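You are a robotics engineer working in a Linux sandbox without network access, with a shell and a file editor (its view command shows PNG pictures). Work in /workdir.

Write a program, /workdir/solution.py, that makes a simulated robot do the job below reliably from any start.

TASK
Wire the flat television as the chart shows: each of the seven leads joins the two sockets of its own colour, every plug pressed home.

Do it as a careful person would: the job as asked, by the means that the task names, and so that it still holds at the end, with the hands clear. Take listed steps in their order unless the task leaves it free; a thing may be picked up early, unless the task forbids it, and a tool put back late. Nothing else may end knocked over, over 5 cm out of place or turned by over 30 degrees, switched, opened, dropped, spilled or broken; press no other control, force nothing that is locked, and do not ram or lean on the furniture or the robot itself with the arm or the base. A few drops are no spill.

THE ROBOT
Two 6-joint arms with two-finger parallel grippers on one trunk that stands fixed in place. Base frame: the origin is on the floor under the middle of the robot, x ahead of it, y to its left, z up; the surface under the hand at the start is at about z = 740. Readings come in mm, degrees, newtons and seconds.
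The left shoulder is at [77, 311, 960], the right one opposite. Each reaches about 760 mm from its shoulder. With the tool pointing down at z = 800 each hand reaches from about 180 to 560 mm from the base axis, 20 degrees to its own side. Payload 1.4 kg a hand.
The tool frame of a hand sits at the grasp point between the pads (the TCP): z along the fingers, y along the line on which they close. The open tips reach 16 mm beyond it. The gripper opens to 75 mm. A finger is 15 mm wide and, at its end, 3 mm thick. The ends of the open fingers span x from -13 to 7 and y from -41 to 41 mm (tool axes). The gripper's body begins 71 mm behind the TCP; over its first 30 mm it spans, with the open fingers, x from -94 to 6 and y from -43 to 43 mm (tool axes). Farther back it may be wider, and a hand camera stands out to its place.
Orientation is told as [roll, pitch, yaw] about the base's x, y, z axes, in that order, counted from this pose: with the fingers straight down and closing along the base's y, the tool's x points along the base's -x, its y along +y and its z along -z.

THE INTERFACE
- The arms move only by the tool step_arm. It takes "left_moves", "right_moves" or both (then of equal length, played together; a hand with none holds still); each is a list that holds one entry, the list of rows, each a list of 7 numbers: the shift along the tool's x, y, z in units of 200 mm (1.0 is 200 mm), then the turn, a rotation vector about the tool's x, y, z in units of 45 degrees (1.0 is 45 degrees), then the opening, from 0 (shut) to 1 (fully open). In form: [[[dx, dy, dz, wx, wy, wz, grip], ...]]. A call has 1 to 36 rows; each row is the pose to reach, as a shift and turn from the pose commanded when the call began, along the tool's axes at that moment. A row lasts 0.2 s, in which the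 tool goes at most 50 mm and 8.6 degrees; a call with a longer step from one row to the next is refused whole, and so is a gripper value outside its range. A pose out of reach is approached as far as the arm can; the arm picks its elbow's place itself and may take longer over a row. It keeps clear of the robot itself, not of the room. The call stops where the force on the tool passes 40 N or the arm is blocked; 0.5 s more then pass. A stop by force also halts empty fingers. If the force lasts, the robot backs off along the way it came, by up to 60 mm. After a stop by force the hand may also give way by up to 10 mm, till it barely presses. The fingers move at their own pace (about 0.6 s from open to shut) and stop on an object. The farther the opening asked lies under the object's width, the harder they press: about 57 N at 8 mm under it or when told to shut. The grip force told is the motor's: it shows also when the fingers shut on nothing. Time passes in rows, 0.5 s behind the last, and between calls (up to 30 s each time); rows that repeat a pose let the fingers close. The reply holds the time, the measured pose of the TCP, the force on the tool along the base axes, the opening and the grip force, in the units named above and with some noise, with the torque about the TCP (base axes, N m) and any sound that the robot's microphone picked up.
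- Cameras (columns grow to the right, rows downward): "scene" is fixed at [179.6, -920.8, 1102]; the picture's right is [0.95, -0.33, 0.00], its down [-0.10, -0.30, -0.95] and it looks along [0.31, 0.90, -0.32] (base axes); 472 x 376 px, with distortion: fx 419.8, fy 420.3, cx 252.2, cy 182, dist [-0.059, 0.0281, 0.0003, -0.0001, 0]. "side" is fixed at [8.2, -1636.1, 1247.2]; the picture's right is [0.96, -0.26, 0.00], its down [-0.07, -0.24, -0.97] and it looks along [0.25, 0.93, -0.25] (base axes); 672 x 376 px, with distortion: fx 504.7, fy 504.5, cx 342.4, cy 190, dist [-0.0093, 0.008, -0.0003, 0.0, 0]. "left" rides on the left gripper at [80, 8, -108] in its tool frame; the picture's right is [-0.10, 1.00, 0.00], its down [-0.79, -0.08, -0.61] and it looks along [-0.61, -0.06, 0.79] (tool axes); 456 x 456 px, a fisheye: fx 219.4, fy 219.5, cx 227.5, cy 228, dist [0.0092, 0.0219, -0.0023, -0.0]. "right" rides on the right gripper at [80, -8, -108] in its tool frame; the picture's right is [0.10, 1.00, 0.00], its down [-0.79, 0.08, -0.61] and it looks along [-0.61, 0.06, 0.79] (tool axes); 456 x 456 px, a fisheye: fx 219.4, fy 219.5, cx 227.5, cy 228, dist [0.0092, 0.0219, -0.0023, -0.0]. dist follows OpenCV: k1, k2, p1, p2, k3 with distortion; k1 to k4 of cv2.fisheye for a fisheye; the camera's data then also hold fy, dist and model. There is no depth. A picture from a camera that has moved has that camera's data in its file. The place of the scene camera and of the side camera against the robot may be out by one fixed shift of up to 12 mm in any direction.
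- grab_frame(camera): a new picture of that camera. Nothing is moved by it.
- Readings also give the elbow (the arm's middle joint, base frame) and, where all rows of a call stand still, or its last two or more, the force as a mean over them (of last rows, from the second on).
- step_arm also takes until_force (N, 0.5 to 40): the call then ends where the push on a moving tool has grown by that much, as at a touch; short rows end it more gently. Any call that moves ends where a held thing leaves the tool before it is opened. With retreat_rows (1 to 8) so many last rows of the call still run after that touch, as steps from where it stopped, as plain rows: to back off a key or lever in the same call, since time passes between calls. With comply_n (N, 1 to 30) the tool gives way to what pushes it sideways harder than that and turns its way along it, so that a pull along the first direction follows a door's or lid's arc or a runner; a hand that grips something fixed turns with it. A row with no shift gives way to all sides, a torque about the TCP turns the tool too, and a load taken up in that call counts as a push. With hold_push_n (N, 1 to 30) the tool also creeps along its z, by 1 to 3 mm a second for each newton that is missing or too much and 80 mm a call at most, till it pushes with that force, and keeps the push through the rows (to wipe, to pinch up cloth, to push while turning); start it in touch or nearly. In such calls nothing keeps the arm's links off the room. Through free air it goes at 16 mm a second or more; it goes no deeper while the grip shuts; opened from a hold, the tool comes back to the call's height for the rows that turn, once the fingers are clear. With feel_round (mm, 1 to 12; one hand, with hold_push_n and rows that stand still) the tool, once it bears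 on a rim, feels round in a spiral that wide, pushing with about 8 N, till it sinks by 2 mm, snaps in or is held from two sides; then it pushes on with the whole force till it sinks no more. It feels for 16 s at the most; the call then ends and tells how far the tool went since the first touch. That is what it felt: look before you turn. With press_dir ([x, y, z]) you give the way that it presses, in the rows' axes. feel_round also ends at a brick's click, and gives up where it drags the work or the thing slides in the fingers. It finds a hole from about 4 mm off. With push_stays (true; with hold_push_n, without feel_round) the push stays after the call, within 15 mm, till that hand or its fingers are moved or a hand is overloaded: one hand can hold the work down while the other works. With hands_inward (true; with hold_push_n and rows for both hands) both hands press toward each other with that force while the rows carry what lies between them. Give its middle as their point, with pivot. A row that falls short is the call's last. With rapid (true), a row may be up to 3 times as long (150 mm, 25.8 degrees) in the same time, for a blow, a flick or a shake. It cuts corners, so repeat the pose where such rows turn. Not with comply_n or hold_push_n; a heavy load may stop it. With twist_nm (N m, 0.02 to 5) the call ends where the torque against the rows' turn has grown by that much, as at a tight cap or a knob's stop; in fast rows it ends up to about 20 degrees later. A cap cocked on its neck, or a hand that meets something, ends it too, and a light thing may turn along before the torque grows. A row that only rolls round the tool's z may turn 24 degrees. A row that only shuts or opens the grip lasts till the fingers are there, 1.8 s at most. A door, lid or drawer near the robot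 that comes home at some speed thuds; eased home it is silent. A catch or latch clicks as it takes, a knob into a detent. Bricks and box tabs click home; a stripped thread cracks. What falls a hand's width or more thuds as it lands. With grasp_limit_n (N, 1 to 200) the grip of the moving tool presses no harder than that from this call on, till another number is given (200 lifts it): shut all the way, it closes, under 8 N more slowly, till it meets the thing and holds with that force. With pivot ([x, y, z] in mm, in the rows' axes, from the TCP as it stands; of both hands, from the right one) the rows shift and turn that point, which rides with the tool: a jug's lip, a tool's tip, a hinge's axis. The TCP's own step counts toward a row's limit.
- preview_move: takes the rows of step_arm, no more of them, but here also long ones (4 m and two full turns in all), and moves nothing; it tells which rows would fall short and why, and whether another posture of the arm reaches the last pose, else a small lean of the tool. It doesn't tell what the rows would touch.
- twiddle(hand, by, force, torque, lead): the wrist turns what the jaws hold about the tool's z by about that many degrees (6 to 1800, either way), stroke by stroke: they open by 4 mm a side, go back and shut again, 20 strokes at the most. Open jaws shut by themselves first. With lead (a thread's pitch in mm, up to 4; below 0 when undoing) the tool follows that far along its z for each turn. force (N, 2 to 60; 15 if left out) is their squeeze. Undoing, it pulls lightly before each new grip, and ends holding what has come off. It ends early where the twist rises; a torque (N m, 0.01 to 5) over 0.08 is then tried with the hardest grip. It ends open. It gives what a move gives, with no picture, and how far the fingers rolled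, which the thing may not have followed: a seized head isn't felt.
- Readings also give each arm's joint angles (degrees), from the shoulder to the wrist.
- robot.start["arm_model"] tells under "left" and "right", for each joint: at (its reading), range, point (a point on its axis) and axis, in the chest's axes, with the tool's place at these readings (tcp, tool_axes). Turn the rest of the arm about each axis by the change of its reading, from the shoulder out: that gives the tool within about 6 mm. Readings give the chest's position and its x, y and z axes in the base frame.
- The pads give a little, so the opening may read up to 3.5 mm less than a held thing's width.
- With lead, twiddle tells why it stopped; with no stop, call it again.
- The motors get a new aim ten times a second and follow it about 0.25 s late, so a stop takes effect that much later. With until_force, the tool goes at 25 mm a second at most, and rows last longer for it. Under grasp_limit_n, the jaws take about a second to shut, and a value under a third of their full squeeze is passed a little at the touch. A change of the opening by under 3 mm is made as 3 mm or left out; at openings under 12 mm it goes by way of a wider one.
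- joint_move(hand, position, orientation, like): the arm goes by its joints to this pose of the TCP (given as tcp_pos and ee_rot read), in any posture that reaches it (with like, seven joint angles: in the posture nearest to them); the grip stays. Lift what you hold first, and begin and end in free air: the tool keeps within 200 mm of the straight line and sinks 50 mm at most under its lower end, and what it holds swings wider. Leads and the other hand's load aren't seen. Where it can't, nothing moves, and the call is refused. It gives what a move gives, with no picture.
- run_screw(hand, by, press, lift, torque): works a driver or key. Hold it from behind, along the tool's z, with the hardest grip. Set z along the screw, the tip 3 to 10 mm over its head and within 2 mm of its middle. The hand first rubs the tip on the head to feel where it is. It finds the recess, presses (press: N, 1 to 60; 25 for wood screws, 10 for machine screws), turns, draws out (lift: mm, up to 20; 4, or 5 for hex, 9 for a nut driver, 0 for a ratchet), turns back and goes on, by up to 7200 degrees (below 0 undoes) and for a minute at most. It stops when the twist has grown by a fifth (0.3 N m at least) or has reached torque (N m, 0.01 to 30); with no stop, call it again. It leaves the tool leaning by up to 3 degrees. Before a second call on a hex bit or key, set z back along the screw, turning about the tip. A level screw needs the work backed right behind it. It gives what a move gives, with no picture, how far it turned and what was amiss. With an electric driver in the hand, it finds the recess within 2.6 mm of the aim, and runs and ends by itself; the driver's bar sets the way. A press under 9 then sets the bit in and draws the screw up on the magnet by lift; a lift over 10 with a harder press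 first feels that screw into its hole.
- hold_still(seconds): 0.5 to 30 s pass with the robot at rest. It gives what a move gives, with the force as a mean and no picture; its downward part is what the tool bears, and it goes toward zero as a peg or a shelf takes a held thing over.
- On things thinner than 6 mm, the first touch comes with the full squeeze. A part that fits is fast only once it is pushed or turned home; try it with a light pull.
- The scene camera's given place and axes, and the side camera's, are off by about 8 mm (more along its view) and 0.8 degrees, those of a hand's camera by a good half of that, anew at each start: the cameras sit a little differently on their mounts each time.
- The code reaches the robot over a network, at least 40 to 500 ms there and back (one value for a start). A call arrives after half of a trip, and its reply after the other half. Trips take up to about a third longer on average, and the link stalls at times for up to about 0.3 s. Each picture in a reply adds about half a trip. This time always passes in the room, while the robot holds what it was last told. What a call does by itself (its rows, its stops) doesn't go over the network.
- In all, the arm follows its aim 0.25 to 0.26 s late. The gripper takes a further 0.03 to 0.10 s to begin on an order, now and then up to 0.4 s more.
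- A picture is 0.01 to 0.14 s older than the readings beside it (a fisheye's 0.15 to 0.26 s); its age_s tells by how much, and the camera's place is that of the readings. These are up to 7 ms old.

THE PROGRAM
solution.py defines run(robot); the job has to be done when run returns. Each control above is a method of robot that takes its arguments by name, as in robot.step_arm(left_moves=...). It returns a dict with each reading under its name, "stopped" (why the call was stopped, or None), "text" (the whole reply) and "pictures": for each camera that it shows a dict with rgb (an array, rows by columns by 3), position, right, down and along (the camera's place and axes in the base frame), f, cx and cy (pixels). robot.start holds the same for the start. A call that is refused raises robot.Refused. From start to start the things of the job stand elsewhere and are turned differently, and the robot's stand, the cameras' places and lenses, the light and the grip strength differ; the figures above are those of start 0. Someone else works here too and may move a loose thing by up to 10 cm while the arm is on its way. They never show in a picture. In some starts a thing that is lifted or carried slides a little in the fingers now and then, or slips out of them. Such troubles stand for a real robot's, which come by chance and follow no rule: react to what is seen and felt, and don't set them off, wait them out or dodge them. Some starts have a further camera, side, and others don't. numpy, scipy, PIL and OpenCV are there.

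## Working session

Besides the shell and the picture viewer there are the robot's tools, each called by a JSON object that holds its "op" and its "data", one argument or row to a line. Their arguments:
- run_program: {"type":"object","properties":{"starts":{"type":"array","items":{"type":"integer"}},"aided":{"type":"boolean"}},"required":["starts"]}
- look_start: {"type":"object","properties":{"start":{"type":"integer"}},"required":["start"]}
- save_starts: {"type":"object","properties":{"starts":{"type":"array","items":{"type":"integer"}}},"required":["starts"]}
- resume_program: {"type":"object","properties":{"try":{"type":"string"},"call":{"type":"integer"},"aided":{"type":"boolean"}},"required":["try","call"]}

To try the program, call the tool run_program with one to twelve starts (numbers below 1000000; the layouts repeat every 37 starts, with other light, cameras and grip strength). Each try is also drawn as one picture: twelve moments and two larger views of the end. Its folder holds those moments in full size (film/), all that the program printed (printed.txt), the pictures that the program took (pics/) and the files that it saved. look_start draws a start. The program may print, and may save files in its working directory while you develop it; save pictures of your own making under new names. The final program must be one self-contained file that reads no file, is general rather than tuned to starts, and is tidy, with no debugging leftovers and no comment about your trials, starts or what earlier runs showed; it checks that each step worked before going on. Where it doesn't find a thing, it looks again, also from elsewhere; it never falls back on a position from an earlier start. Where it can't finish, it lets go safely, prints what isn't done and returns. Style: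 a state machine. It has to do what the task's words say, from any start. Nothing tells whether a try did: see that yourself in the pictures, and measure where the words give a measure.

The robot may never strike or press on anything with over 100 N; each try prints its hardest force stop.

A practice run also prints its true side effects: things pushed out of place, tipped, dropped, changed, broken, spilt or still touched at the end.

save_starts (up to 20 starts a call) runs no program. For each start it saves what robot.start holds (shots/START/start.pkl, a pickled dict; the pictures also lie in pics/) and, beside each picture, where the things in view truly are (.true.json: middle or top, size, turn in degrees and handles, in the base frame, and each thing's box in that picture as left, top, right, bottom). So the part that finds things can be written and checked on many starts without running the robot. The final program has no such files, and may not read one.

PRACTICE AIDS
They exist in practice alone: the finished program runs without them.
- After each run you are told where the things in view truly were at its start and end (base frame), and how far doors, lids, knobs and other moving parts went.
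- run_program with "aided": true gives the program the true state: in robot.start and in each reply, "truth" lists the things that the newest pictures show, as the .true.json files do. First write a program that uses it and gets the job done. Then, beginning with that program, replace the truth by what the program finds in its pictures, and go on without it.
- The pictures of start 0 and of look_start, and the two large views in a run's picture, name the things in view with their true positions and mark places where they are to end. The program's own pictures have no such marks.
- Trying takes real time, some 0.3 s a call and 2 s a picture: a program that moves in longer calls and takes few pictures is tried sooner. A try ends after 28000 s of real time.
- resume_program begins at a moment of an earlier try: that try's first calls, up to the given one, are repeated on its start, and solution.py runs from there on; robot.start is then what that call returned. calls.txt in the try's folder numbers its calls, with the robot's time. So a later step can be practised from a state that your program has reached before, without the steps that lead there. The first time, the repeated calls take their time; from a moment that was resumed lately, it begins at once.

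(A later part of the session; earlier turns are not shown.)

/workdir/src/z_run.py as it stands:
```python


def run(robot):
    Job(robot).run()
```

```bash
cd /workdir; ls; ls src dev; wc -l src/*.py; ls runs | tail -8; cat build.sh; cat dev/hook.py; cat dev/x2.py
```

```text
__pycache__
build.sh
dev
pics
runs
shots
solution.py
src
start0
up.py
v
dev:
C.pkl
R.pkl
R2.pkl
R3.pkl
b0.py
ba.py
ba2.py
ba3.py
base0.py
base1.py
base2.py
base3.py
cam0.py
head.py
hook.py
k.py
kf.py
kf2.py
kin.py
kin0.py
lib.py
mounts.pkl
t.py
tvs.pkl
u.py
x.npy
x1.py
x2.py

src:
a_base.py
b_see.py
c_plan.py
d_move.py
e_cell.py
f_job.py
z_run.py
  135 src/a_base.py
  403 src/b_see.py
  239 src/c_plan.py
  132 src/d_move.py
  151 src/e_cell.py
  343 src/f_job.py
    4 src/z_run.py
 1407 total
019_start12
019_start15
019_start17
019_start18
019_start3
020_start17
020_start2
020_start6
#!/bin/bash
cd /workdir; cat src/[a-w]_*.py > dev/lib.py
if [ -z "$1" ]; then cat dev/lib.py src/z_run.py > solution.py; else cat dev/lib.py dev/hook.py $1 > solution.py; fi
python -m py_compile solution.py; python -m pyflakes solution.py 2>/dev/null | head


# ---- development hooks
import pickle, time, traceback
np.set_printoptions(precision=1, suppress=True, linewidth=200)
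LOGF = open('log.txt', 'w'); LOOKS = []; J = [None]; NCALL = [0]
def log(*a):
    t = J[0].arms.reading['time_s'] if J[0] else 0
    print(f'{t:6.1f} #{NCALL[0]}', *a, file=LOGF, flush=True)
class Proxy:
    def __init__(s, r): s.r = r; s.start = r.start; s.Refused = r.Refused; s.truth = r.start.get('truth')
    def __getattr__(s, n):
        def f(**k):
            rep = getattr(s.r, n)(**k); NCALL[0] += 1
            if rep.get('truth'): s.truth = rep['truth']
            odd = [l for l in rep['text'].split('\n') if l and not l.startswith(('time_s', 'left_', 'right_', 'chest'))]
            if odd and n != 'grab_frame': log('   TEXT', n, odd)
            return rep
        return f
_look = Arms.look
def look(s, h):
    v = _look(s, h); p = dict(s.picture); p['rgb'] = cv2.imencode('.png', p['rgb'])[1]
    v.rec = dict(n=NCALL[0], h=h, pic=p, tool=v.tool, mount=s.mount[h], gap=v.gap, bal=s.balance[h], fits=[], truth=s.robot.truth, state=STATE[0], colour=J[0].colour, tv=J[0].room.tv)
    LOOKS.append(v.rec); return v
Arms.look = look
_fp = find_plug
def find_plug(view, colour, prior, spread):
    pose, f = _fp(view, colour, prior, spread); view.rec['fits'].append(('plug', colour, prior, np.array(spread), pose, f))
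    T = [np.array(t['centre']) for t in view.rec['truth'] or [] if t['name'] == colour + ' plug']
    c = put(pose, [(0, 0, 3.5)])[0]
    log('   plug', view.rec['h'][0], f'{f:.2f}', 'in tool', place(inv(view.tool) @ pose), round(Hold(inv(view.tool) @ pose).tilt, 1), 'd', untwist(inv(prior) @ pose), 'err', min((c - t for t in T), key=norm) if T else '')
    return pose, f
_fl = find_lead
def find_lead(view, colour, *a, **k):
    p, sc = _fl(view, colour, *a, **k); view.rec['fits'].append(('lead', colour, p, sc))
    if sc > .4: log('   lead', colour, round(sc, 2), p[0], p[-1])
    return p, sc
_ft = find_tv
def find_tv(view, *a):
    p, f = _ft(view, *a); view.rec['fits'].append(('tv', p, f)); log('   tv', round(f, 2), untwist(p)); return p, f
_op = optimise
def optimise(cost, centre, *a):
    t = time.process_time(); x, c = _op(cost, centre, *a)
    if c > .15 or len(x) in (5, 6): log('   opt', len(x), round(c, 2), x if len(x) < 7 else '', round(time.process_time() - t, 1))
    return x, c
STATE = ['']
def wrap(cls, name, after=None, state=False):
    f = getattr(cls, name)
    def g(s, *a, **k):
        if state: STATE[0] = name; log(name.upper(), s.colour)
        try: r = f(s, *a, **k)
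        except Setback as e:
            if state: log('SETBACK', e)
            raise
        if after: after(s, r, *a)
        return r
    g.__name__ = name; setattr(cls, name, g)
for n in ('survey', 'fetch', 'hand_over', 'take_hanging', 'take_stub', 'seat', 'unplug', 'recover', 'finish', 'inspect'):
    if hasattr(Job, n): wrap(Job, n, state=True)
def _sight(s, r, b):
    LOOKS[-1]['fits'].append(('tv', s.seen_tv, 1))
    p = inv(b.mouth(s.seen_tv)) @ s.arms.tool(b.hand) @ s.holds[b.hand].plug @ inv(inv(b.mouth(s.seen_tv)) @ frame(b.seated(s.seen_tv)[:3, :3]))
    log('  tip', r, 'rot', untwist(p)[3:])
wrap(Job, 'sight', _sight)
wrap(Job, 'press', lambda s, r, b: log(' PRESS', b.key, b.yaw, r, s.arms.heard))
wrap(Arms, 'grip', lambda s, r, h, o: log('  grip', h, o, 'gap', s.gap(h), 'z', place(s.tool(h))))
def _push(s, r, h, pose, point, force, rows):
    j = J[0]; t = ''
    if STATE[0] == 'seat': t = put(inv(j.berth().mouth(j.seen_tv)) @ s.tool(h) @ j.holds[h].plug, [PLUG_TIP * Z])[0]
    log('  push', force, 'F', np.array(s.reading[h + '_force']), 'fk', t)
wrap(Arms, 'push', _push)
def devrun(robot, main):
    t = time.process_time(); J[0] = Job(Proxy(robot))
    try: main(J[0])
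    except Exception: traceback.print_exc(limit=-3); log(traceback.format_exc())
    pickle.dump(LOOKS, open('L.pkl', 'wb'))
    print('seated', len(J[0].room.seated), 'cpu', round(time.process_time() - t))
_po = plan_order
def plan_order(*a):
    p = _po(*a)[:2]; log([(b.hand, b.key, b.yaw, b.steep) for x in p for b in x], J[0].arms.offset); return p
def run(robot):
    print(robot.preview_move(left_moves=[[[0,0,0,0,0,0,1]]])['text'][:300])
    devrun(robot, lambda j: j.run())
```

```bash
cd /workdir; cat src/a_base.py src/b_see.py
```

```text
"""Wire the flat television: seven leads, each between the two sockets of its colour.

One hand (the helper) lifts a lead by its cable.  The other (the inserter) takes the
hanging plug and seats it, then takes the second plug from the helper and seats that.
Lengths are in mm, angles in degrees, forces in N; poses are 4x4 matrices.
"""
from functools import cached_property

import cv2
import numpy as np
from scipy import ndimage
from scipy.optimize import least_squares
from scipy.spatial.transform import Rotation

HANDS = ("left", "right")
OTHER = {"left": "right", "right": "left"}
SIDE = {"left": 1, "right": -1}
X, Y, Z = np.eye(3)
TABLE_Z = 740.0


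# ---------------------------------------------------------------- geometry

def norm(v):
    return np.linalg.norm(v, axis=-1)


def unit(v):
    return v / np.maximum(norm(v), 1e-9)[..., None]


def frame(rot=np.eye(3), at=(0, 0, 0)):
    rot, at = np.asarray(rot, float), np.asarray(at, float)
    pose = np.zeros(np.broadcast_shapes(rot.shape[:-2], at.shape[:-1]) + (4, 4))
    pose[..., :3, :3], pose[..., :3, 3], pose[..., 3, 3] = rot, at, 1
    return pose


def shift(*by):
    return frame(at=by[0] if len(by) == 1 else np.stack(np.broadcast_arrays(*by), -1))


def turn(axis, angle=1.0):
    """A turn about the axis by angle times the axis's length."""
    vec = np.asarray(axis, float) * np.asarray(angle, float)[..., None]
    rot = Rotation.from_rotvec(vec.reshape(-1, 3), degrees=True).as_matrix()
    return frame(rot.reshape(vec.shape[:-1] + (3, 3)))


def inv(pose):
    rot = np.swapaxes(pose[..., :3, :3], -1, -2)
    return frame(rot, -(rot @ pose[..., :3, 3:])[..., 0])


def place(pose):
    return pose[..., :3, 3]


def put(pose, points):
    """Points (n, 3) carried by one pose or by a stack of poses."""
    return np.asarray(points, float) @ np.swapaxes(pose[..., :3, :3], -1, -2) + pose[..., None, :3, 3]


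def twist(x):
    """The pose of a six-vector: a shift, then a rotation vector."""
    x = np.asarray(x, float)
    return shift(x[..., :3]) @ turn(x[..., 3:])


def untwist(pose):
    return np.r_[place(pose), Rotation.from_matrix(pose[:3, :3]).as_rotvec(degrees=True)]


def heading(vector):
    return np.degrees(np.arctan2(vector[..., 1], vector[..., 0]))


DOWN = turn(Y, 180)


def attitude(yaw, pitch, roll=0.0):
    """The tool turned from fingers-down; a positive pitch lowers its camera."""
    return turn(Z, yaw) @ turn(Y, -np.asarray(pitch)) @ DOWN @ turn(Z, roll)


# ---------------------------------------------------------------- the arms

JOINT_LOW = np.array([-148.0, -88, 16, -88, 2, -118])
JOINT_HIGH = np.array([173.0, 118, 175, 88, 178, 118])
UPPER_ARM, FOREARM, ELBOW_OFFSET = 264.0, 252.24, 13.76


def joint_frames(hand, q):
    """Each joint's frame and axis, and the tool's pose, at these joint angles."""
    s = -SIDE[hand]
    q = np.asarray(q, float) - [0, 0, 90, 0, 90, 0]
    links = (((60, -300 * s, 960), s * Z), ((20, 0, 0), Y), ((0, 0, 264), Y),
             ((245, 0, 60), Y), ((74, 0, 0), -s * Z), ((0, 0, 0), s * X))
    pose, joints = np.eye(4), []
    for i, (offset, axis) in enumerate(links):
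        pose = pose @ shift(offset) @ turn(axis, q[..., i])
        joints.append((place(pose), pose[..., :3, :3] @ axis))
    return joints, pose @ shift(166.3, 0, -44) @ turn(Y, 90)


def forward(hand, q):
    return joint_frames(hand, q)[1]


def inverse(hand, pose):
    """Joint angles for tool poses, and their margin to the nearest limit (below 0: out of reach)."""
    s = -SIDE[hand]
    wrist = put(pose, [[-44, 0, -166.3]])[..., 0, :] - [60, -300 * s, 960]
    azimuth = heading(wrist)
    local = turn(Z, -azimuth) @ pose
    swing = np.degrees(np.arcsin(np.clip(local[..., 1, 2], -1, 1)))
    dip = np.arctan2(-local[..., 2, 2], local[..., 0, 2])
    out = norm(wrist[..., :2]) - 20 - 74 * np.cos(dip)
    up = wrist[..., 2] + 74 * np.sin(dip)
    k = (out ** 2 + up ** 2 - UPPER_ARM ** 2 - FOREARM ** 2) / (2 * UPPER_ARM * FOREARM)
    bend = np.arccos(np.clip(k, -1, 1))
    shoulder = np.degrees(np.arctan2(out, up) - np.arctan2(FOREARM * np.sin(bend), UPPER_ARM + FOREARM * np.cos(bend)))
    elbow = np.degrees(bend) + ELBOW_OFFSET
    rest = turn(Z, -swing) @ turn(Y, -np.degrees(dip)) @ local
    roll = np.degrees(np.arctan2(rest[..., 2, 1], rest[..., 1, 1]))
    q = np.stack([s * azimuth, shoulder, elbow, np.degrees(dip) - shoulder - elbow + 90, 90 - s * swing, s * roll], -1)
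    margin = np.minimum(q - JOINT_LOW, JOINT_HIGH - q).min(-1)
    return q, margin - 100 * np.maximum(np.abs(k) - 1, 0)


def jacobian(hand, q, point):
    """Speed of a point on the tool (m) and the tool's turn, for each radian of each joint."""
    return np.array([np.r_[np.cross(axis, point - at) / 1000, axis] for at, axis in joint_frames(hand, q)[0]]).T


# ---------------------------------------------------------------- pictures

HUES = {"red": 2, "orange": 23, "brown": 23, "yellow": 47, "green": 135, "blue": 221}
HUE_WIDTH = {"red": 7, "orange": 7, "brown": 8, "yellow": 8, "green": 24, "blue": 14}
CUES = (*HUES, "white", "dark", "none")
TABLE_TINT = np.array([0.93, 1.0, 0.975])

# The outline of a finger as its camera sees it: x, distance from the pad's face, z.
FINGER = np.array([(-40.6, 1.85, -23.7), (-20.6, 0.4, -1.7), (-6.6, 0.2, 14.3), (5.9, -0.1, 14.3), (5.9, 2.7, 14.3),
                   (5.9, 5.2, 1.3), (5.9, 6.5, -7.7), (5.9, 11.3, -21.7), (5.9, 17.9, -36.7), (6, 27, -58)])
RANDOM = np.random.default_rng(0)


def sample(image, uv, channel=None):
    """Bilinear values of an image (rows, columns, channels) at pixel places."""
    u = np.clip(uv[..., 0], 0, image.shape[1] - 1.001)
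    v = np.clip(uv[..., 1], 0, image.shape[0] - 1.001)
    i, j = v.astype(int), u.astype(int)
    a, b = v - i, u - j
    if channel is None:
        a, b, channel = a[..., None], b[..., None], slice(None)
    return ((image[i, j, channel] * (1 - b) + image[i, j + 1, channel] * b) * (1 - a)
            + (image[i + 1, j, channel] * (1 - b) + image[i + 1, j + 1, channel] * b) * a)


def ramp(x, low, high):
    return np.clip((x - low) / (high - low), 0, 1)


def colour_cues(rgb):
    """For each cue, how well each pixel of a white-balanced image has that colour (0 to 1)."""
    hue, saturation, value = cv2.split(cv2.cvtColor(rgb.astype(np.float32), cv2.COLOR_RGB2HSV))
    strength = saturation * value / (value + 0.08)
    maps = []
    for name, centre in HUES.items():
        off = ((hue - centre + 180) % 360 - 180) / (HUE_WIDTH[name] + 1.0 / (strength + 0.05))
        maps.append(np.exp(-0.5 * off ** 2) * ramp(strength, *((0.12, 0.32) if name == "brown" else (0.14, 0.45))))
    maps += [ramp(strength, 0.3, 0.12) * ramp(value, 0.3, 1.5), ramp(value, 0.8, 0.2), np.zeros_like(value)]
    return np.dstack(maps)


class View:
    """A hand camera's picture, with the tool's pose and the camera's place on the tool."""

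    def __init__(self, picture, tool, mount, gap, balance):
        self.rgb = cv2.GaussianBlur(picture["rgb"].astype(np.float32) / balance.astype(np.float32), (0, 0), 0.6)
        self.focal = np.array([picture["f"], picture["fy"]])
        self.centre = np.array([picture["cx"], picture["cy"]])
        self.lens = np.r_[np.asarray(picture["dist"])[::-1], 1]
        self.tool, self.gap, self.pose = tool, gap, tool @ mount
        self.eye = place(self.pose)

    def project(self, points):
        local = (points - self.eye) @ self.pose[:3, :3]
        radius = norm(local[..., :2])
        angle = np.minimum(np.arctan2(radius, local[..., 2]), 1.6)
        scale = angle * np.polyval(self.lens, angle ** 2) / np.maximum(radius, 1e-9)
        return local[..., :2] * scale[..., None] * self.focal + self.centre

    def ray(self, uv):
        flat = (np.asarray(uv, float) - self.centre) / self.focal
        angle = norm(flat)
        for _ in range(6):
            angle = norm(flat) / np.polyval(self.lens, angle ** 2)
        local = np.concatenate([unit(flat) * np.sin(angle)[..., None], np.cos(angle)[..., None]], -1)
        return local @ self.pose[:3, :3].T

    @cached_property
    def cues(self):
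        return colour_cues(self.rgb)

    @cached_property
    def free(self):
        """The pixels that the hand itself does not cover."""
        mask = np.zeros(self.rgb.shape[:2], np.uint8)
        cv2.circle(mask, tuple(int(c) for c in self.centre), min(mask.shape) // 2 - 5, 1, -1)
        body = [(7, y, -56) for y in range(-64, 65, 8)] + [(7, 64, -150), (7, -64, -150)]
        for outline in (*(finger_outline(self.gap, side, root=True) for side in (1, -1)), np.array(body, float)):
            cv2.fillPoly(mask, [np.round(self.project(put(self.tool, outline)) * 16).astype(np.int32)], 0, shift=4)
        return mask.astype(np.float32)[..., None]

    def sees(self, uv):
        return sample(self.free, uv, 0) > 0.5

    def find_edges(self, uv, normal, cue, reach):
        """Along each normal, the offset to the likeliest edge and the trust in it."""
        steps = np.arange(-reach - 1, reach + 1.01, 0.5)
        line = uv[:, None] + steps[:, None] * normal[:, None]
        along = normal[:, None, ::-1] * [0.7, -0.7]
        profile = (sample(self.rgb, line + along) + sample(self.rgb, line - along)) / 2
        slope = norm(profile[:, 2:] - profile[:, :-2])
        left, mid, right = slope[:, :-2], slope[:, 1:-1], slope[:, 2:]
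        offset = steps[2:-2] + 0.25 * np.clip((right - left) / np.maximum(2 * mid - left - right, 1e-6), -1, 1)
        contrast = mid / (norm(profile[:, 2:-2]) + 0.4)
        trust = ((mid >= left) & (mid > right)) * contrast ** 2 / (contrast ** 2 + 0.04 ** 2)
        inner, outer = (sample(self.cues, line[:, 2:-2] + d * normal[:, None], cue[:, None]) for d in (-1.6, 1.6))
        trust *= np.where(cue[:, None] == CUES.index("none"), 0.5, np.clip(0.25 + 1.5 * (inner - outer), 0.02, 1))
        best = np.argmax(trust * np.sqrt(contrast) * np.exp(-(offset / reach) ** 2), 1)
        rows = np.arange(len(uv))
        return offset[rows, best], trust[rows, best]

    def fit(self, outline, pose, prior, spread, reaches=(5, 3, 2, 2, 1.5)):
        """Move a model till its edges lie on the picture's; returns its pose and the share of edges found.

        outline(view, pose) gives edge points, tangents and outward directions in the model's frame, and
        their cues.  spread tells how far the pose may lie from the prior, along and about the model's axes.
        """
        stiffness = 1 / np.square(spread)
        found = 0.0
        for reach in reaches:
            points, tangent, outward, cue = outline(self, pose)
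            if len(points) < 8:
                return pose, 0.0
            uv = self.project(put(pose, points))
            grad = np.stack([self.project(put(pose, points + 0.1 * axis)) - uv for axis in np.eye(3)], -1) / 0.1
            normal = unit((grad @ tangent[..., None])[..., 0])[:, ::-1] * [1, -1]
            normal *= np.sign(np.einsum("ni,nij,nj->n", normal, grad, outward) + 1e-9)[:, None]
            push = np.einsum("ni,nij->nj", normal, grad)
            slope = np.hstack([push, np.radians(np.cross(points, push))])
            offset, trust = self.find_edges(uv, normal, cue, reach)
            away, step = untwist(inv(prior) @ pose), np.zeros(6)
            for _ in range(4):
                weight = 1.5 * trust / (1 + ((offset - slope @ step) / (0.3 * reach)) ** 2) ** 2
                step = np.linalg.solve(slope.T * weight @ slope + np.diag(stiffness),
                                       slope.T * weight @ offset - stiffness * away)
            pose = pose @ twist(step)
            found = float(np.mean((np.abs(offset - slope @ step) < 0.8) & (trust > 0.12)))
        return pose, found

    def rate(self, probes, poses, edge_weight=1.0):
        """How well a model fits at each pose: its colour inside, none outside, and contrast at its edges."""
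        inner, outer, cue, filling, filling_cue = probes
        uv = self.project(put(poses, np.vstack([inner, outer, filling])))
        limit = np.array(self.rgb.shape[1::-1]) - 1
        u, v = np.moveaxis(np.clip(uv + 0.5, 0, limit).astype(int), -1, 0)
        free = self.free[v, u, 0]
        colour = self.cues[v, u, np.r_[cue, cue, filling_cue]] * free
        n = len(inner)
        both = free[:, :n] * free[:, n:2 * n] if len(filling) else 1
        score = ((colour[:, :n] - colour[:, n:2 * n]) * both).mean(1)
        if len(filling):
            score += 0.5 * colour[:, 2 * n:].mean(1)
        if edge_weight:
            a, b = self.rgb[v[:, :n], u[:, :n]], self.rgb[v[:, n:2 * n], u[:, n:2 * n]]
            contrast = norm(a - b) / (norm(a + b) / 2 + 0.4)
            score += edge_weight * (both * contrast / (contrast + 0.1)).mean(1)
        return score

    def search(self, probes, prior, spread, about=None, count=2500, edge_weight=1.0):
        """The best-rated pose round the prior; spread is along and about the axes of the frame 'about'."""
        about = prior if about is None else about
        x = RANDOM.normal(size=(count, 6))
        for width in (0.35, 0.22, 0.14, 0.08, 0.04, 0.0):
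            poses = about @ twist(x * spread) @ inv(about) @ prior
            score = self.rate(probes, poses, edge_weight) - 0.004 * np.square(x).sum(1)
            order = np.argsort(-score)
            elite = x[order[:max(4, int(120 * width))]]
            x = np.vstack([elite, elite[RANDOM.integers(len(elite), size=count // 3)]
                           + RANDOM.normal(size=(count // 3, 6)) * width * RANDOM.uniform(0.3, 1.2, (count // 3, 1))])
        return poses[order[0]], float(score[order[0]])


def finger_outline(gap, side, root=False):
    corners = np.vstack([FINGER, [(-60, 3, -58)]]) if root else FINGER[:-1]
    return (corners + [0, gap / 2, 0]) * [1, side, 1]


def along_line(corners, step):
    """Evenly spread points of a polyline, and its direction at each."""
    points, tangents = [], []
    for a, b in zip(corners[:-1], corners[1:]):
        count = max(1, round(norm(b - a) / step))
        points += [a + (b - a) * (i + 0.5) / count for i in range(count)]
        tangents += [unit(b - a)] * count
    return np.array(points), np.array(tangents)


def calibrate_mount(view, nominal):
    """The camera's true place on the tool, from where its own open fingers show."""
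    parts = []
    for side in (1, -1):
        corners = put(inv(nominal), finger_outline(view.gap, side))
        for stretch, step in ((corners[:3], 2.5), (corners[2:6], 1.0), (corners[5:], 2.0)):
            points, tangent = along_line(stretch, step)
            parts.append((points, tangent, side * unit(np.cross(tangent, points))))
    points, tangent, outward = (np.vstack(part) for part in zip(*parts))
    cue = np.full(len(points), CUES.index("dark"))
    spread = np.array([3, 3, 5, 0.4, 0.4, 0.4])
    pose, _ = view.search((points - 1.5 * outward, points + 1.5 * outward, cue, points[:0], cue[:0]), view.pose, spread)
    pose, found = view.fit(lambda *_: (points, tangent, outward, cue), pose, view.pose, 2 * spread, (4, 3, 2, 2, 1.5))
    return nominal @ inv(pose) @ view.pose, found


class Boxes:
    """A rigid model of boxes, each (middle, size, cue); one without height is a flat patch."""

    def __init__(self, boxes, step):
        self.middle, size = (np.array([box[i] for box in boxes], float) for i in (0, 1))
        self.half = size / 2
        self.cue = np.array([CUES.index(box[2]) for box in boxes])
        rows = []
        for index, (middle, half) in enumerate(zip(self.middle, self.half)):
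            for axis in range(3):
                tangent, first, second = np.roll(np.eye(3), -axis, 0)
                count = int(np.ceil((2 * half[axis] - 2) / max(step, half[axis] / 10)))
                for a, b in ((1, 1), (1, -1), (-1, 1), (-1, -1)):
                    normals = a * first, b * second
                    if half[2] == 0 and min(normals[0][2], normals[1][2]) < 0:
                        continue
                    for t in (np.arange(max(count, 0)) + 0.5) / max(count, 1) * 2 - 1:
                        point = middle + half * (normals[0] + normals[1]) + tangent * t * (half[axis] - 1)
                        rows.append((*point, *tangent, *normals[0], *normals[1], index))
        rows = np.array(rows)
        self.points, self.tangent, self.first, self.second = (rows[:, i:i + 3] for i in (0, 3, 6, 9))
        self.owner = rows[:, 12].astype(int)

    def hidden(self, points, eye):
        """Whether a box lies between each point and the eye, both in the model's frame."""
        way = unit(eye - points)
        way = np.where(np.abs(way) < 1e-6, 1e-6, way)[:, None]
        a, b = ((self.middle + s * (self.half - 0.1) - points[:, None]) / way for s in (-1, 1))
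        near, far = np.minimum(a, b).max(-1), np.maximum(a, b).min(-1)
        return ((far > np.maximum(near, 0.5)) & (self.half[:, 2] > 0)).any(1)

    def outline(self, view, pose, masked=True):
        """The edge points that the view shows, with tangents, outward directions and cues."""
        eye = put(inv(pose), [view.eye])[0]
        way = unit(eye - self.points)
        a, b = ((way * normal).sum(1) for normal in (self.first, self.second))
        flat = self.half[self.owner, 2] == 0
        rim = flat | (a * b < 0)
        outward = self.first + self.second
        outward[flat, 2] = 0
        across = unit(np.cross(self.tangent, way))
        outward = across * np.sign((across * outward).sum(1) + 1e-9)[:, None]
        keep = (flat | (np.maximum(a, b) > 0)) & (rim | (np.minimum(a, b) > 0.2))
        keep &= np.abs((way * self.tangent).sum(1)) < 0.97
        keep[keep] = ~self.hidden(self.points[keep], eye)
        if masked:
            keep &= view.sees(view.project(put(pose, self.points - outward)))
        cue = np.where(rim, self.cue[self.owner], CUES.index("none"))
        return self.points[keep], self.tangent[keep], outward[keep], cue[keep]

    def probes(self, view, pose, depth, most=160, masked=False):
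        """Points just inside and outside the outline, and on the boxes' faces, for View.rate."""
        points, _, outward, cue = self.outline(view, pose, masked)
        every = max(1, len(points) // most)
        points, outward, cue = points[::every], outward[::every], cue[::every]
        coloured = cue < CUES.index("dark")
        owner = np.argmin(np.abs(np.abs(points[:, None] - self.middle) - self.half).sum(-1)
                          + 1e3 * (cue[:, None] != self.cue), 1)
        filling = (points + self.middle[owner])[coloured] / 2
        return points - depth * outward, points + depth * outward, cue, filling[::2], cue[coloured][::2]


# ---------------------------------------------------------------- the television and its plugs

# The television's frame lies in the plane of the sockets' tops; each slot is long along its y.
SOCKETS = {"yellow": ((-89.3, -177.6), (29.0, -154.6)), "green": ((-89.1, -21.4), (-31.1, -124.5)),
           "white": ((-89.0, 45.9), (-31.0, -47.4)), "blue": ((54.2, -94.6), (113.6, -4.5)),
           "red": ((24.2, -44.5), (24.4, 75.9)), "orange": ((69.7, 156.2), (115.7, 60.7)),
           "brown": ((-12.6, 151.2), (-88.8, 179.3))}
SOCKET_TOP = 779.5
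BOARDS = [((13, -100, -13), (127, 152, 0), "green"), ((29, 115, -13), (135, 123, 0), "yellow"),
          ((116, -64, -13), (32, 148, 0), "green"), ((-88.5, -160, -13), (29, 70, 0), "green")]
HOUSINGS = [((*xy, -5.8), (18.7, 18.8, 11.6), colour) for colour, pair in SOCKETS.items() for xy in pair]
SLOTS = [((*xy, 0), (6.6, 12.6, 0), "dark") for pair in SOCKETS.values() for xy in pair]
TV_COARSE, TV_FINE = Boxes(BOARDS, 8), Boxes(HOUSINGS, 4)
TV_WHOLE = Boxes(BOARDS + HOUSINGS, 6)
TV_SHARP = Boxes(HOUSINGS + SLOTS, 3)


def tv_guess(x, y, yaw):
    return shift(x, y, SOCKET_TOP) @ turn(Z, yaw)


def find_tv(view, guess, slack):
    """The television's pose from a view high above it, and the share of its edges found."""
    spread = np.array([slack, slack, 6, 2, 2, 3 + slack / 8])
    pose, _ = view.search(TV_COARSE.probes(view, guess, 12), guess, spread, edge_weight=0)
    return track_tv(view, pose, 6, 2.0)


def track_tv(view, prior, slack, tilt):
    """The television's pose near a prior that may be off by a shift and by a turn about the camera."""
    spread = np.array([slack] * 3 + [tilt] * 3)
    pose, _ = view.search(TV_WHOLE.probes(view, prior, 4, 220, masked=True), prior, spread, view.pose, 1500, 0.3)
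    pose, _ = view.search(TV_FINE.probes(view, pose, 2, 220, masked=True), pose, spread / 3, view.pose, 900, 0.5)
    return view.fit(TV_SHARP.outline, pose, pose, [10, 10, 10, 3, 3, 3], (3, 3, 2, 2, 1.5))



# A plug's frame lies in the middle of its body: z points to the tongue, x across its 13 mm, y across its 16 mm.
PLUG_TIP, PLUG_BACK, SEAT_HEIGHT = 17.0, 10.0, 10.0
PLUGS = {colour: Boxes([((0, 0, 0), (13, 16, 20), colour), ((0, 0, 13.5), (6.2, 12.4, 7), "none"),
                        ((0, 0, -20), (3.4, 3.4, 20), colour)], 1.8) for colour in SOCKETS}


def find_plug(view, colour, prior, spread):
    """A plug's pose near a prior (spread: along and about the plug's axes), and the share of its edges found."""
    model, spread = PLUGS[colour], np.array(spread, float)
    pose = prior
    if spread[:3].max() > 4:
        pose, _ = view.search(model.probes(view, pose, 2.5), pose, spread * [1, 1, 1, 0.5, 0.5, 0], edge_weight=0.4)
    pose, _ = view.search(model.probes(view, pose, 1.2), pose, np.minimum(spread, [3, 3, 3, 5, 5, 8]), count=900)
    return view.fit(model.outline, pose, prior, spread, (3, 3, 2, 2, 1.5, 1.5))


def fit_offsets(sightings, tv):
    """Each arm's joint offsets and the television's pose, from (hand, joints, television in the tool's frame)."""
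    def residuals(x):
        errors = [untwist(inv(tv_guess(*x[:3]) @ inv(seen)) @ forward(hand, q + x[3:].reshape(2, 6)[HANDS.index(hand)]))
                  for hand, q, seen in sightings]
        return np.r_[(errors / np.repeat([1.5, 0.4], 3)).ravel(), x[3:] / np.tile([2, 0.8, 0.8, 2.5, 2, 2], 2)]

    x = least_squares(residuals, np.r_[place(tv)[:2], heading(tv[:3, 0]), np.zeros(12)], loss="soft_l1").x
    return dict(zip(HANDS, x[3:].reshape(2, 6))), tv_guess(*x[:3])


# ---------------------------------------------------------------- leads lying about

LEAD_LENGTH = {"brown": 221, "orange": 242, "blue": 243, "white": 245, "green": 243, "red": 256, "yellow": 256}
TRACE_STEP = 7.0


def level(angle):
    """Level unit vectors with these headings."""
    angle = np.radians(angle)
    return np.stack([np.cos(angle), np.sin(angle), np.zeros_like(angle)], -1)


def colour_at(view, colour, points):
    uv = view.project(points)
    return sample(view.cues, uv, CUES.index(colour)) * view.sees(uv)


def plug_likeness(view, colour, points):
    """How much a plug of this colour seems to lie at each point."""
    ring = level(np.arange(0, 360, 30.0))
    core, edge, around = (points[..., None, :] + radius * ring for radius in (4, 11, 24))
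    likeness = np.sort(colour_at(view, colour, core), -1)[..., 2:].mean(-1)
    likeness -= np.sort(colour_at(view, colour, around), -1)[..., 9]
    if colour in ("orange", "brown"):
        chroma = np.ptp(sample(view.rgb, view.project(np.concatenate([core, edge], -2))), axis=-1).max(-1)
        chroma /= np.median(sample(view.rgb, view.project(around))[..., 1], -1) + 0.05
        likeness *= ramp(chroma, *((0.5, 0.7) if colour == "orange" else (0.7, 0.5)))
    return ramp(likeness, 0, 0.2 if colour == "white" else 0.6)


def trace_cable(view, colour, plug, whole):
    """The likeliest course of a cable that leaves this plug, whole or a stretch, and its score (0 to 1)."""
    angle = np.arange(0, 360, 4.0)
    paths, score = np.tile(plug - 5 * Z, (len(angle), 1, 1)), np.zeros(len(angle))
    steps = round((LEAD_LENGTH[colour] - 5 if whole else 90) / TRACE_STEP)
    for step in range(steps):
        bends = np.array([-16, -7, 0, 7, 16]) if step > 1 else np.zeros(1)
        angle, score = (angle[:, None] + bends).ravel(), (score[:, None] - (bends / 35) ** 2).ravel()
        paths = np.repeat(paths, len(bends), 0)
        head = paths[:, -1] + TRACE_STEP * level(angle)
        paths = np.concatenate([paths, head[:, None]], 1)
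        if 1 < step < steps - 2:
            on, *beside = (colour_at(view, colour, head + d * level(angle + 90)) for d in (0, 5, -5, 11, -11))
            ridge = on - (np.sort(beside, 0)[2] if colour == "white" else np.maximum(*beside[:2]))
            score += np.tanh(np.maximum(ridge, 0) / (0.1 if colour == "white" else 0.3))
            order = np.argsort(-score)
            _, first = np.unique(np.round(np.c_[head[:, :2] / 1.2, angle / 8])[order], axis=0, return_index=True)
            keep = order[np.sort(first)[:250]]
            paths, angle, score = paths[keep], angle[keep], score[keep]
    score = score / (steps - 4)
    if whole:
        ends = paths[:, -1, None] + 5 * Z + level(angle)[:, None] * [[-7], [0], [7]]
        score *= 0.7 + 0.3 * plug_likeness(view, colour, ends).max(1)
    return paths[np.argmax(score)], score.max()


def find_lead(view, colour, allowed, height=TABLE_Z, whole=True):
    """A lying lead's course from a plug on, and its score; allowed(points) tells where to look for that plug."""
    grid = np.stack(np.meshgrid(np.arange(130, 800, 3.0), np.arange(-700, 740, 3.0), height + 9, indexing="ij"), -1)
    grid = grid[:, :, 0]
    smooth = ndimage.uniform_filter(colour_at(view, colour, grid), 3)
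    spots = grid[(smooth > ndimage.uniform_filter(smooth, 13) + 0.06) & allowed(grid)]
    likeness = plug_likeness(view, colour, spots)
    best = None, 0.0
    for _ in range(5):
        if likeness.max(initial=0) < 0.3:
            break
        near = norm(spots - spots[np.argmax(likeness)])
        path, score = trace_cable(view, colour, np.average(spots[near < 16], 0, likeness[near < 16] ** 3), whole)
        best = max(best, (path, score * (0.6 + 0.4 * likeness.max())), key=lambda found: found[1])
        likeness = likeness * (near > 20)
    return best


def clutter(view, colour, points):
    """How much of other leads lies at each point of the table."""
    uv = view.project(points)
    cues = sample(view.cues, uv)
    others = [i for i, name in enumerate(HUES) if HUES[name] != HUES.get(colour)]
    white = cues[..., CUES.index("white")]
    white = ramp(white - np.median(white), 0.1, 0.25) * (colour != "white")
    return np.maximum(cues[..., others].max(-1) * (cues[..., CUES.index(colour)] < 0.5 + (colour == "white")), white) * view.sees(uv)
```

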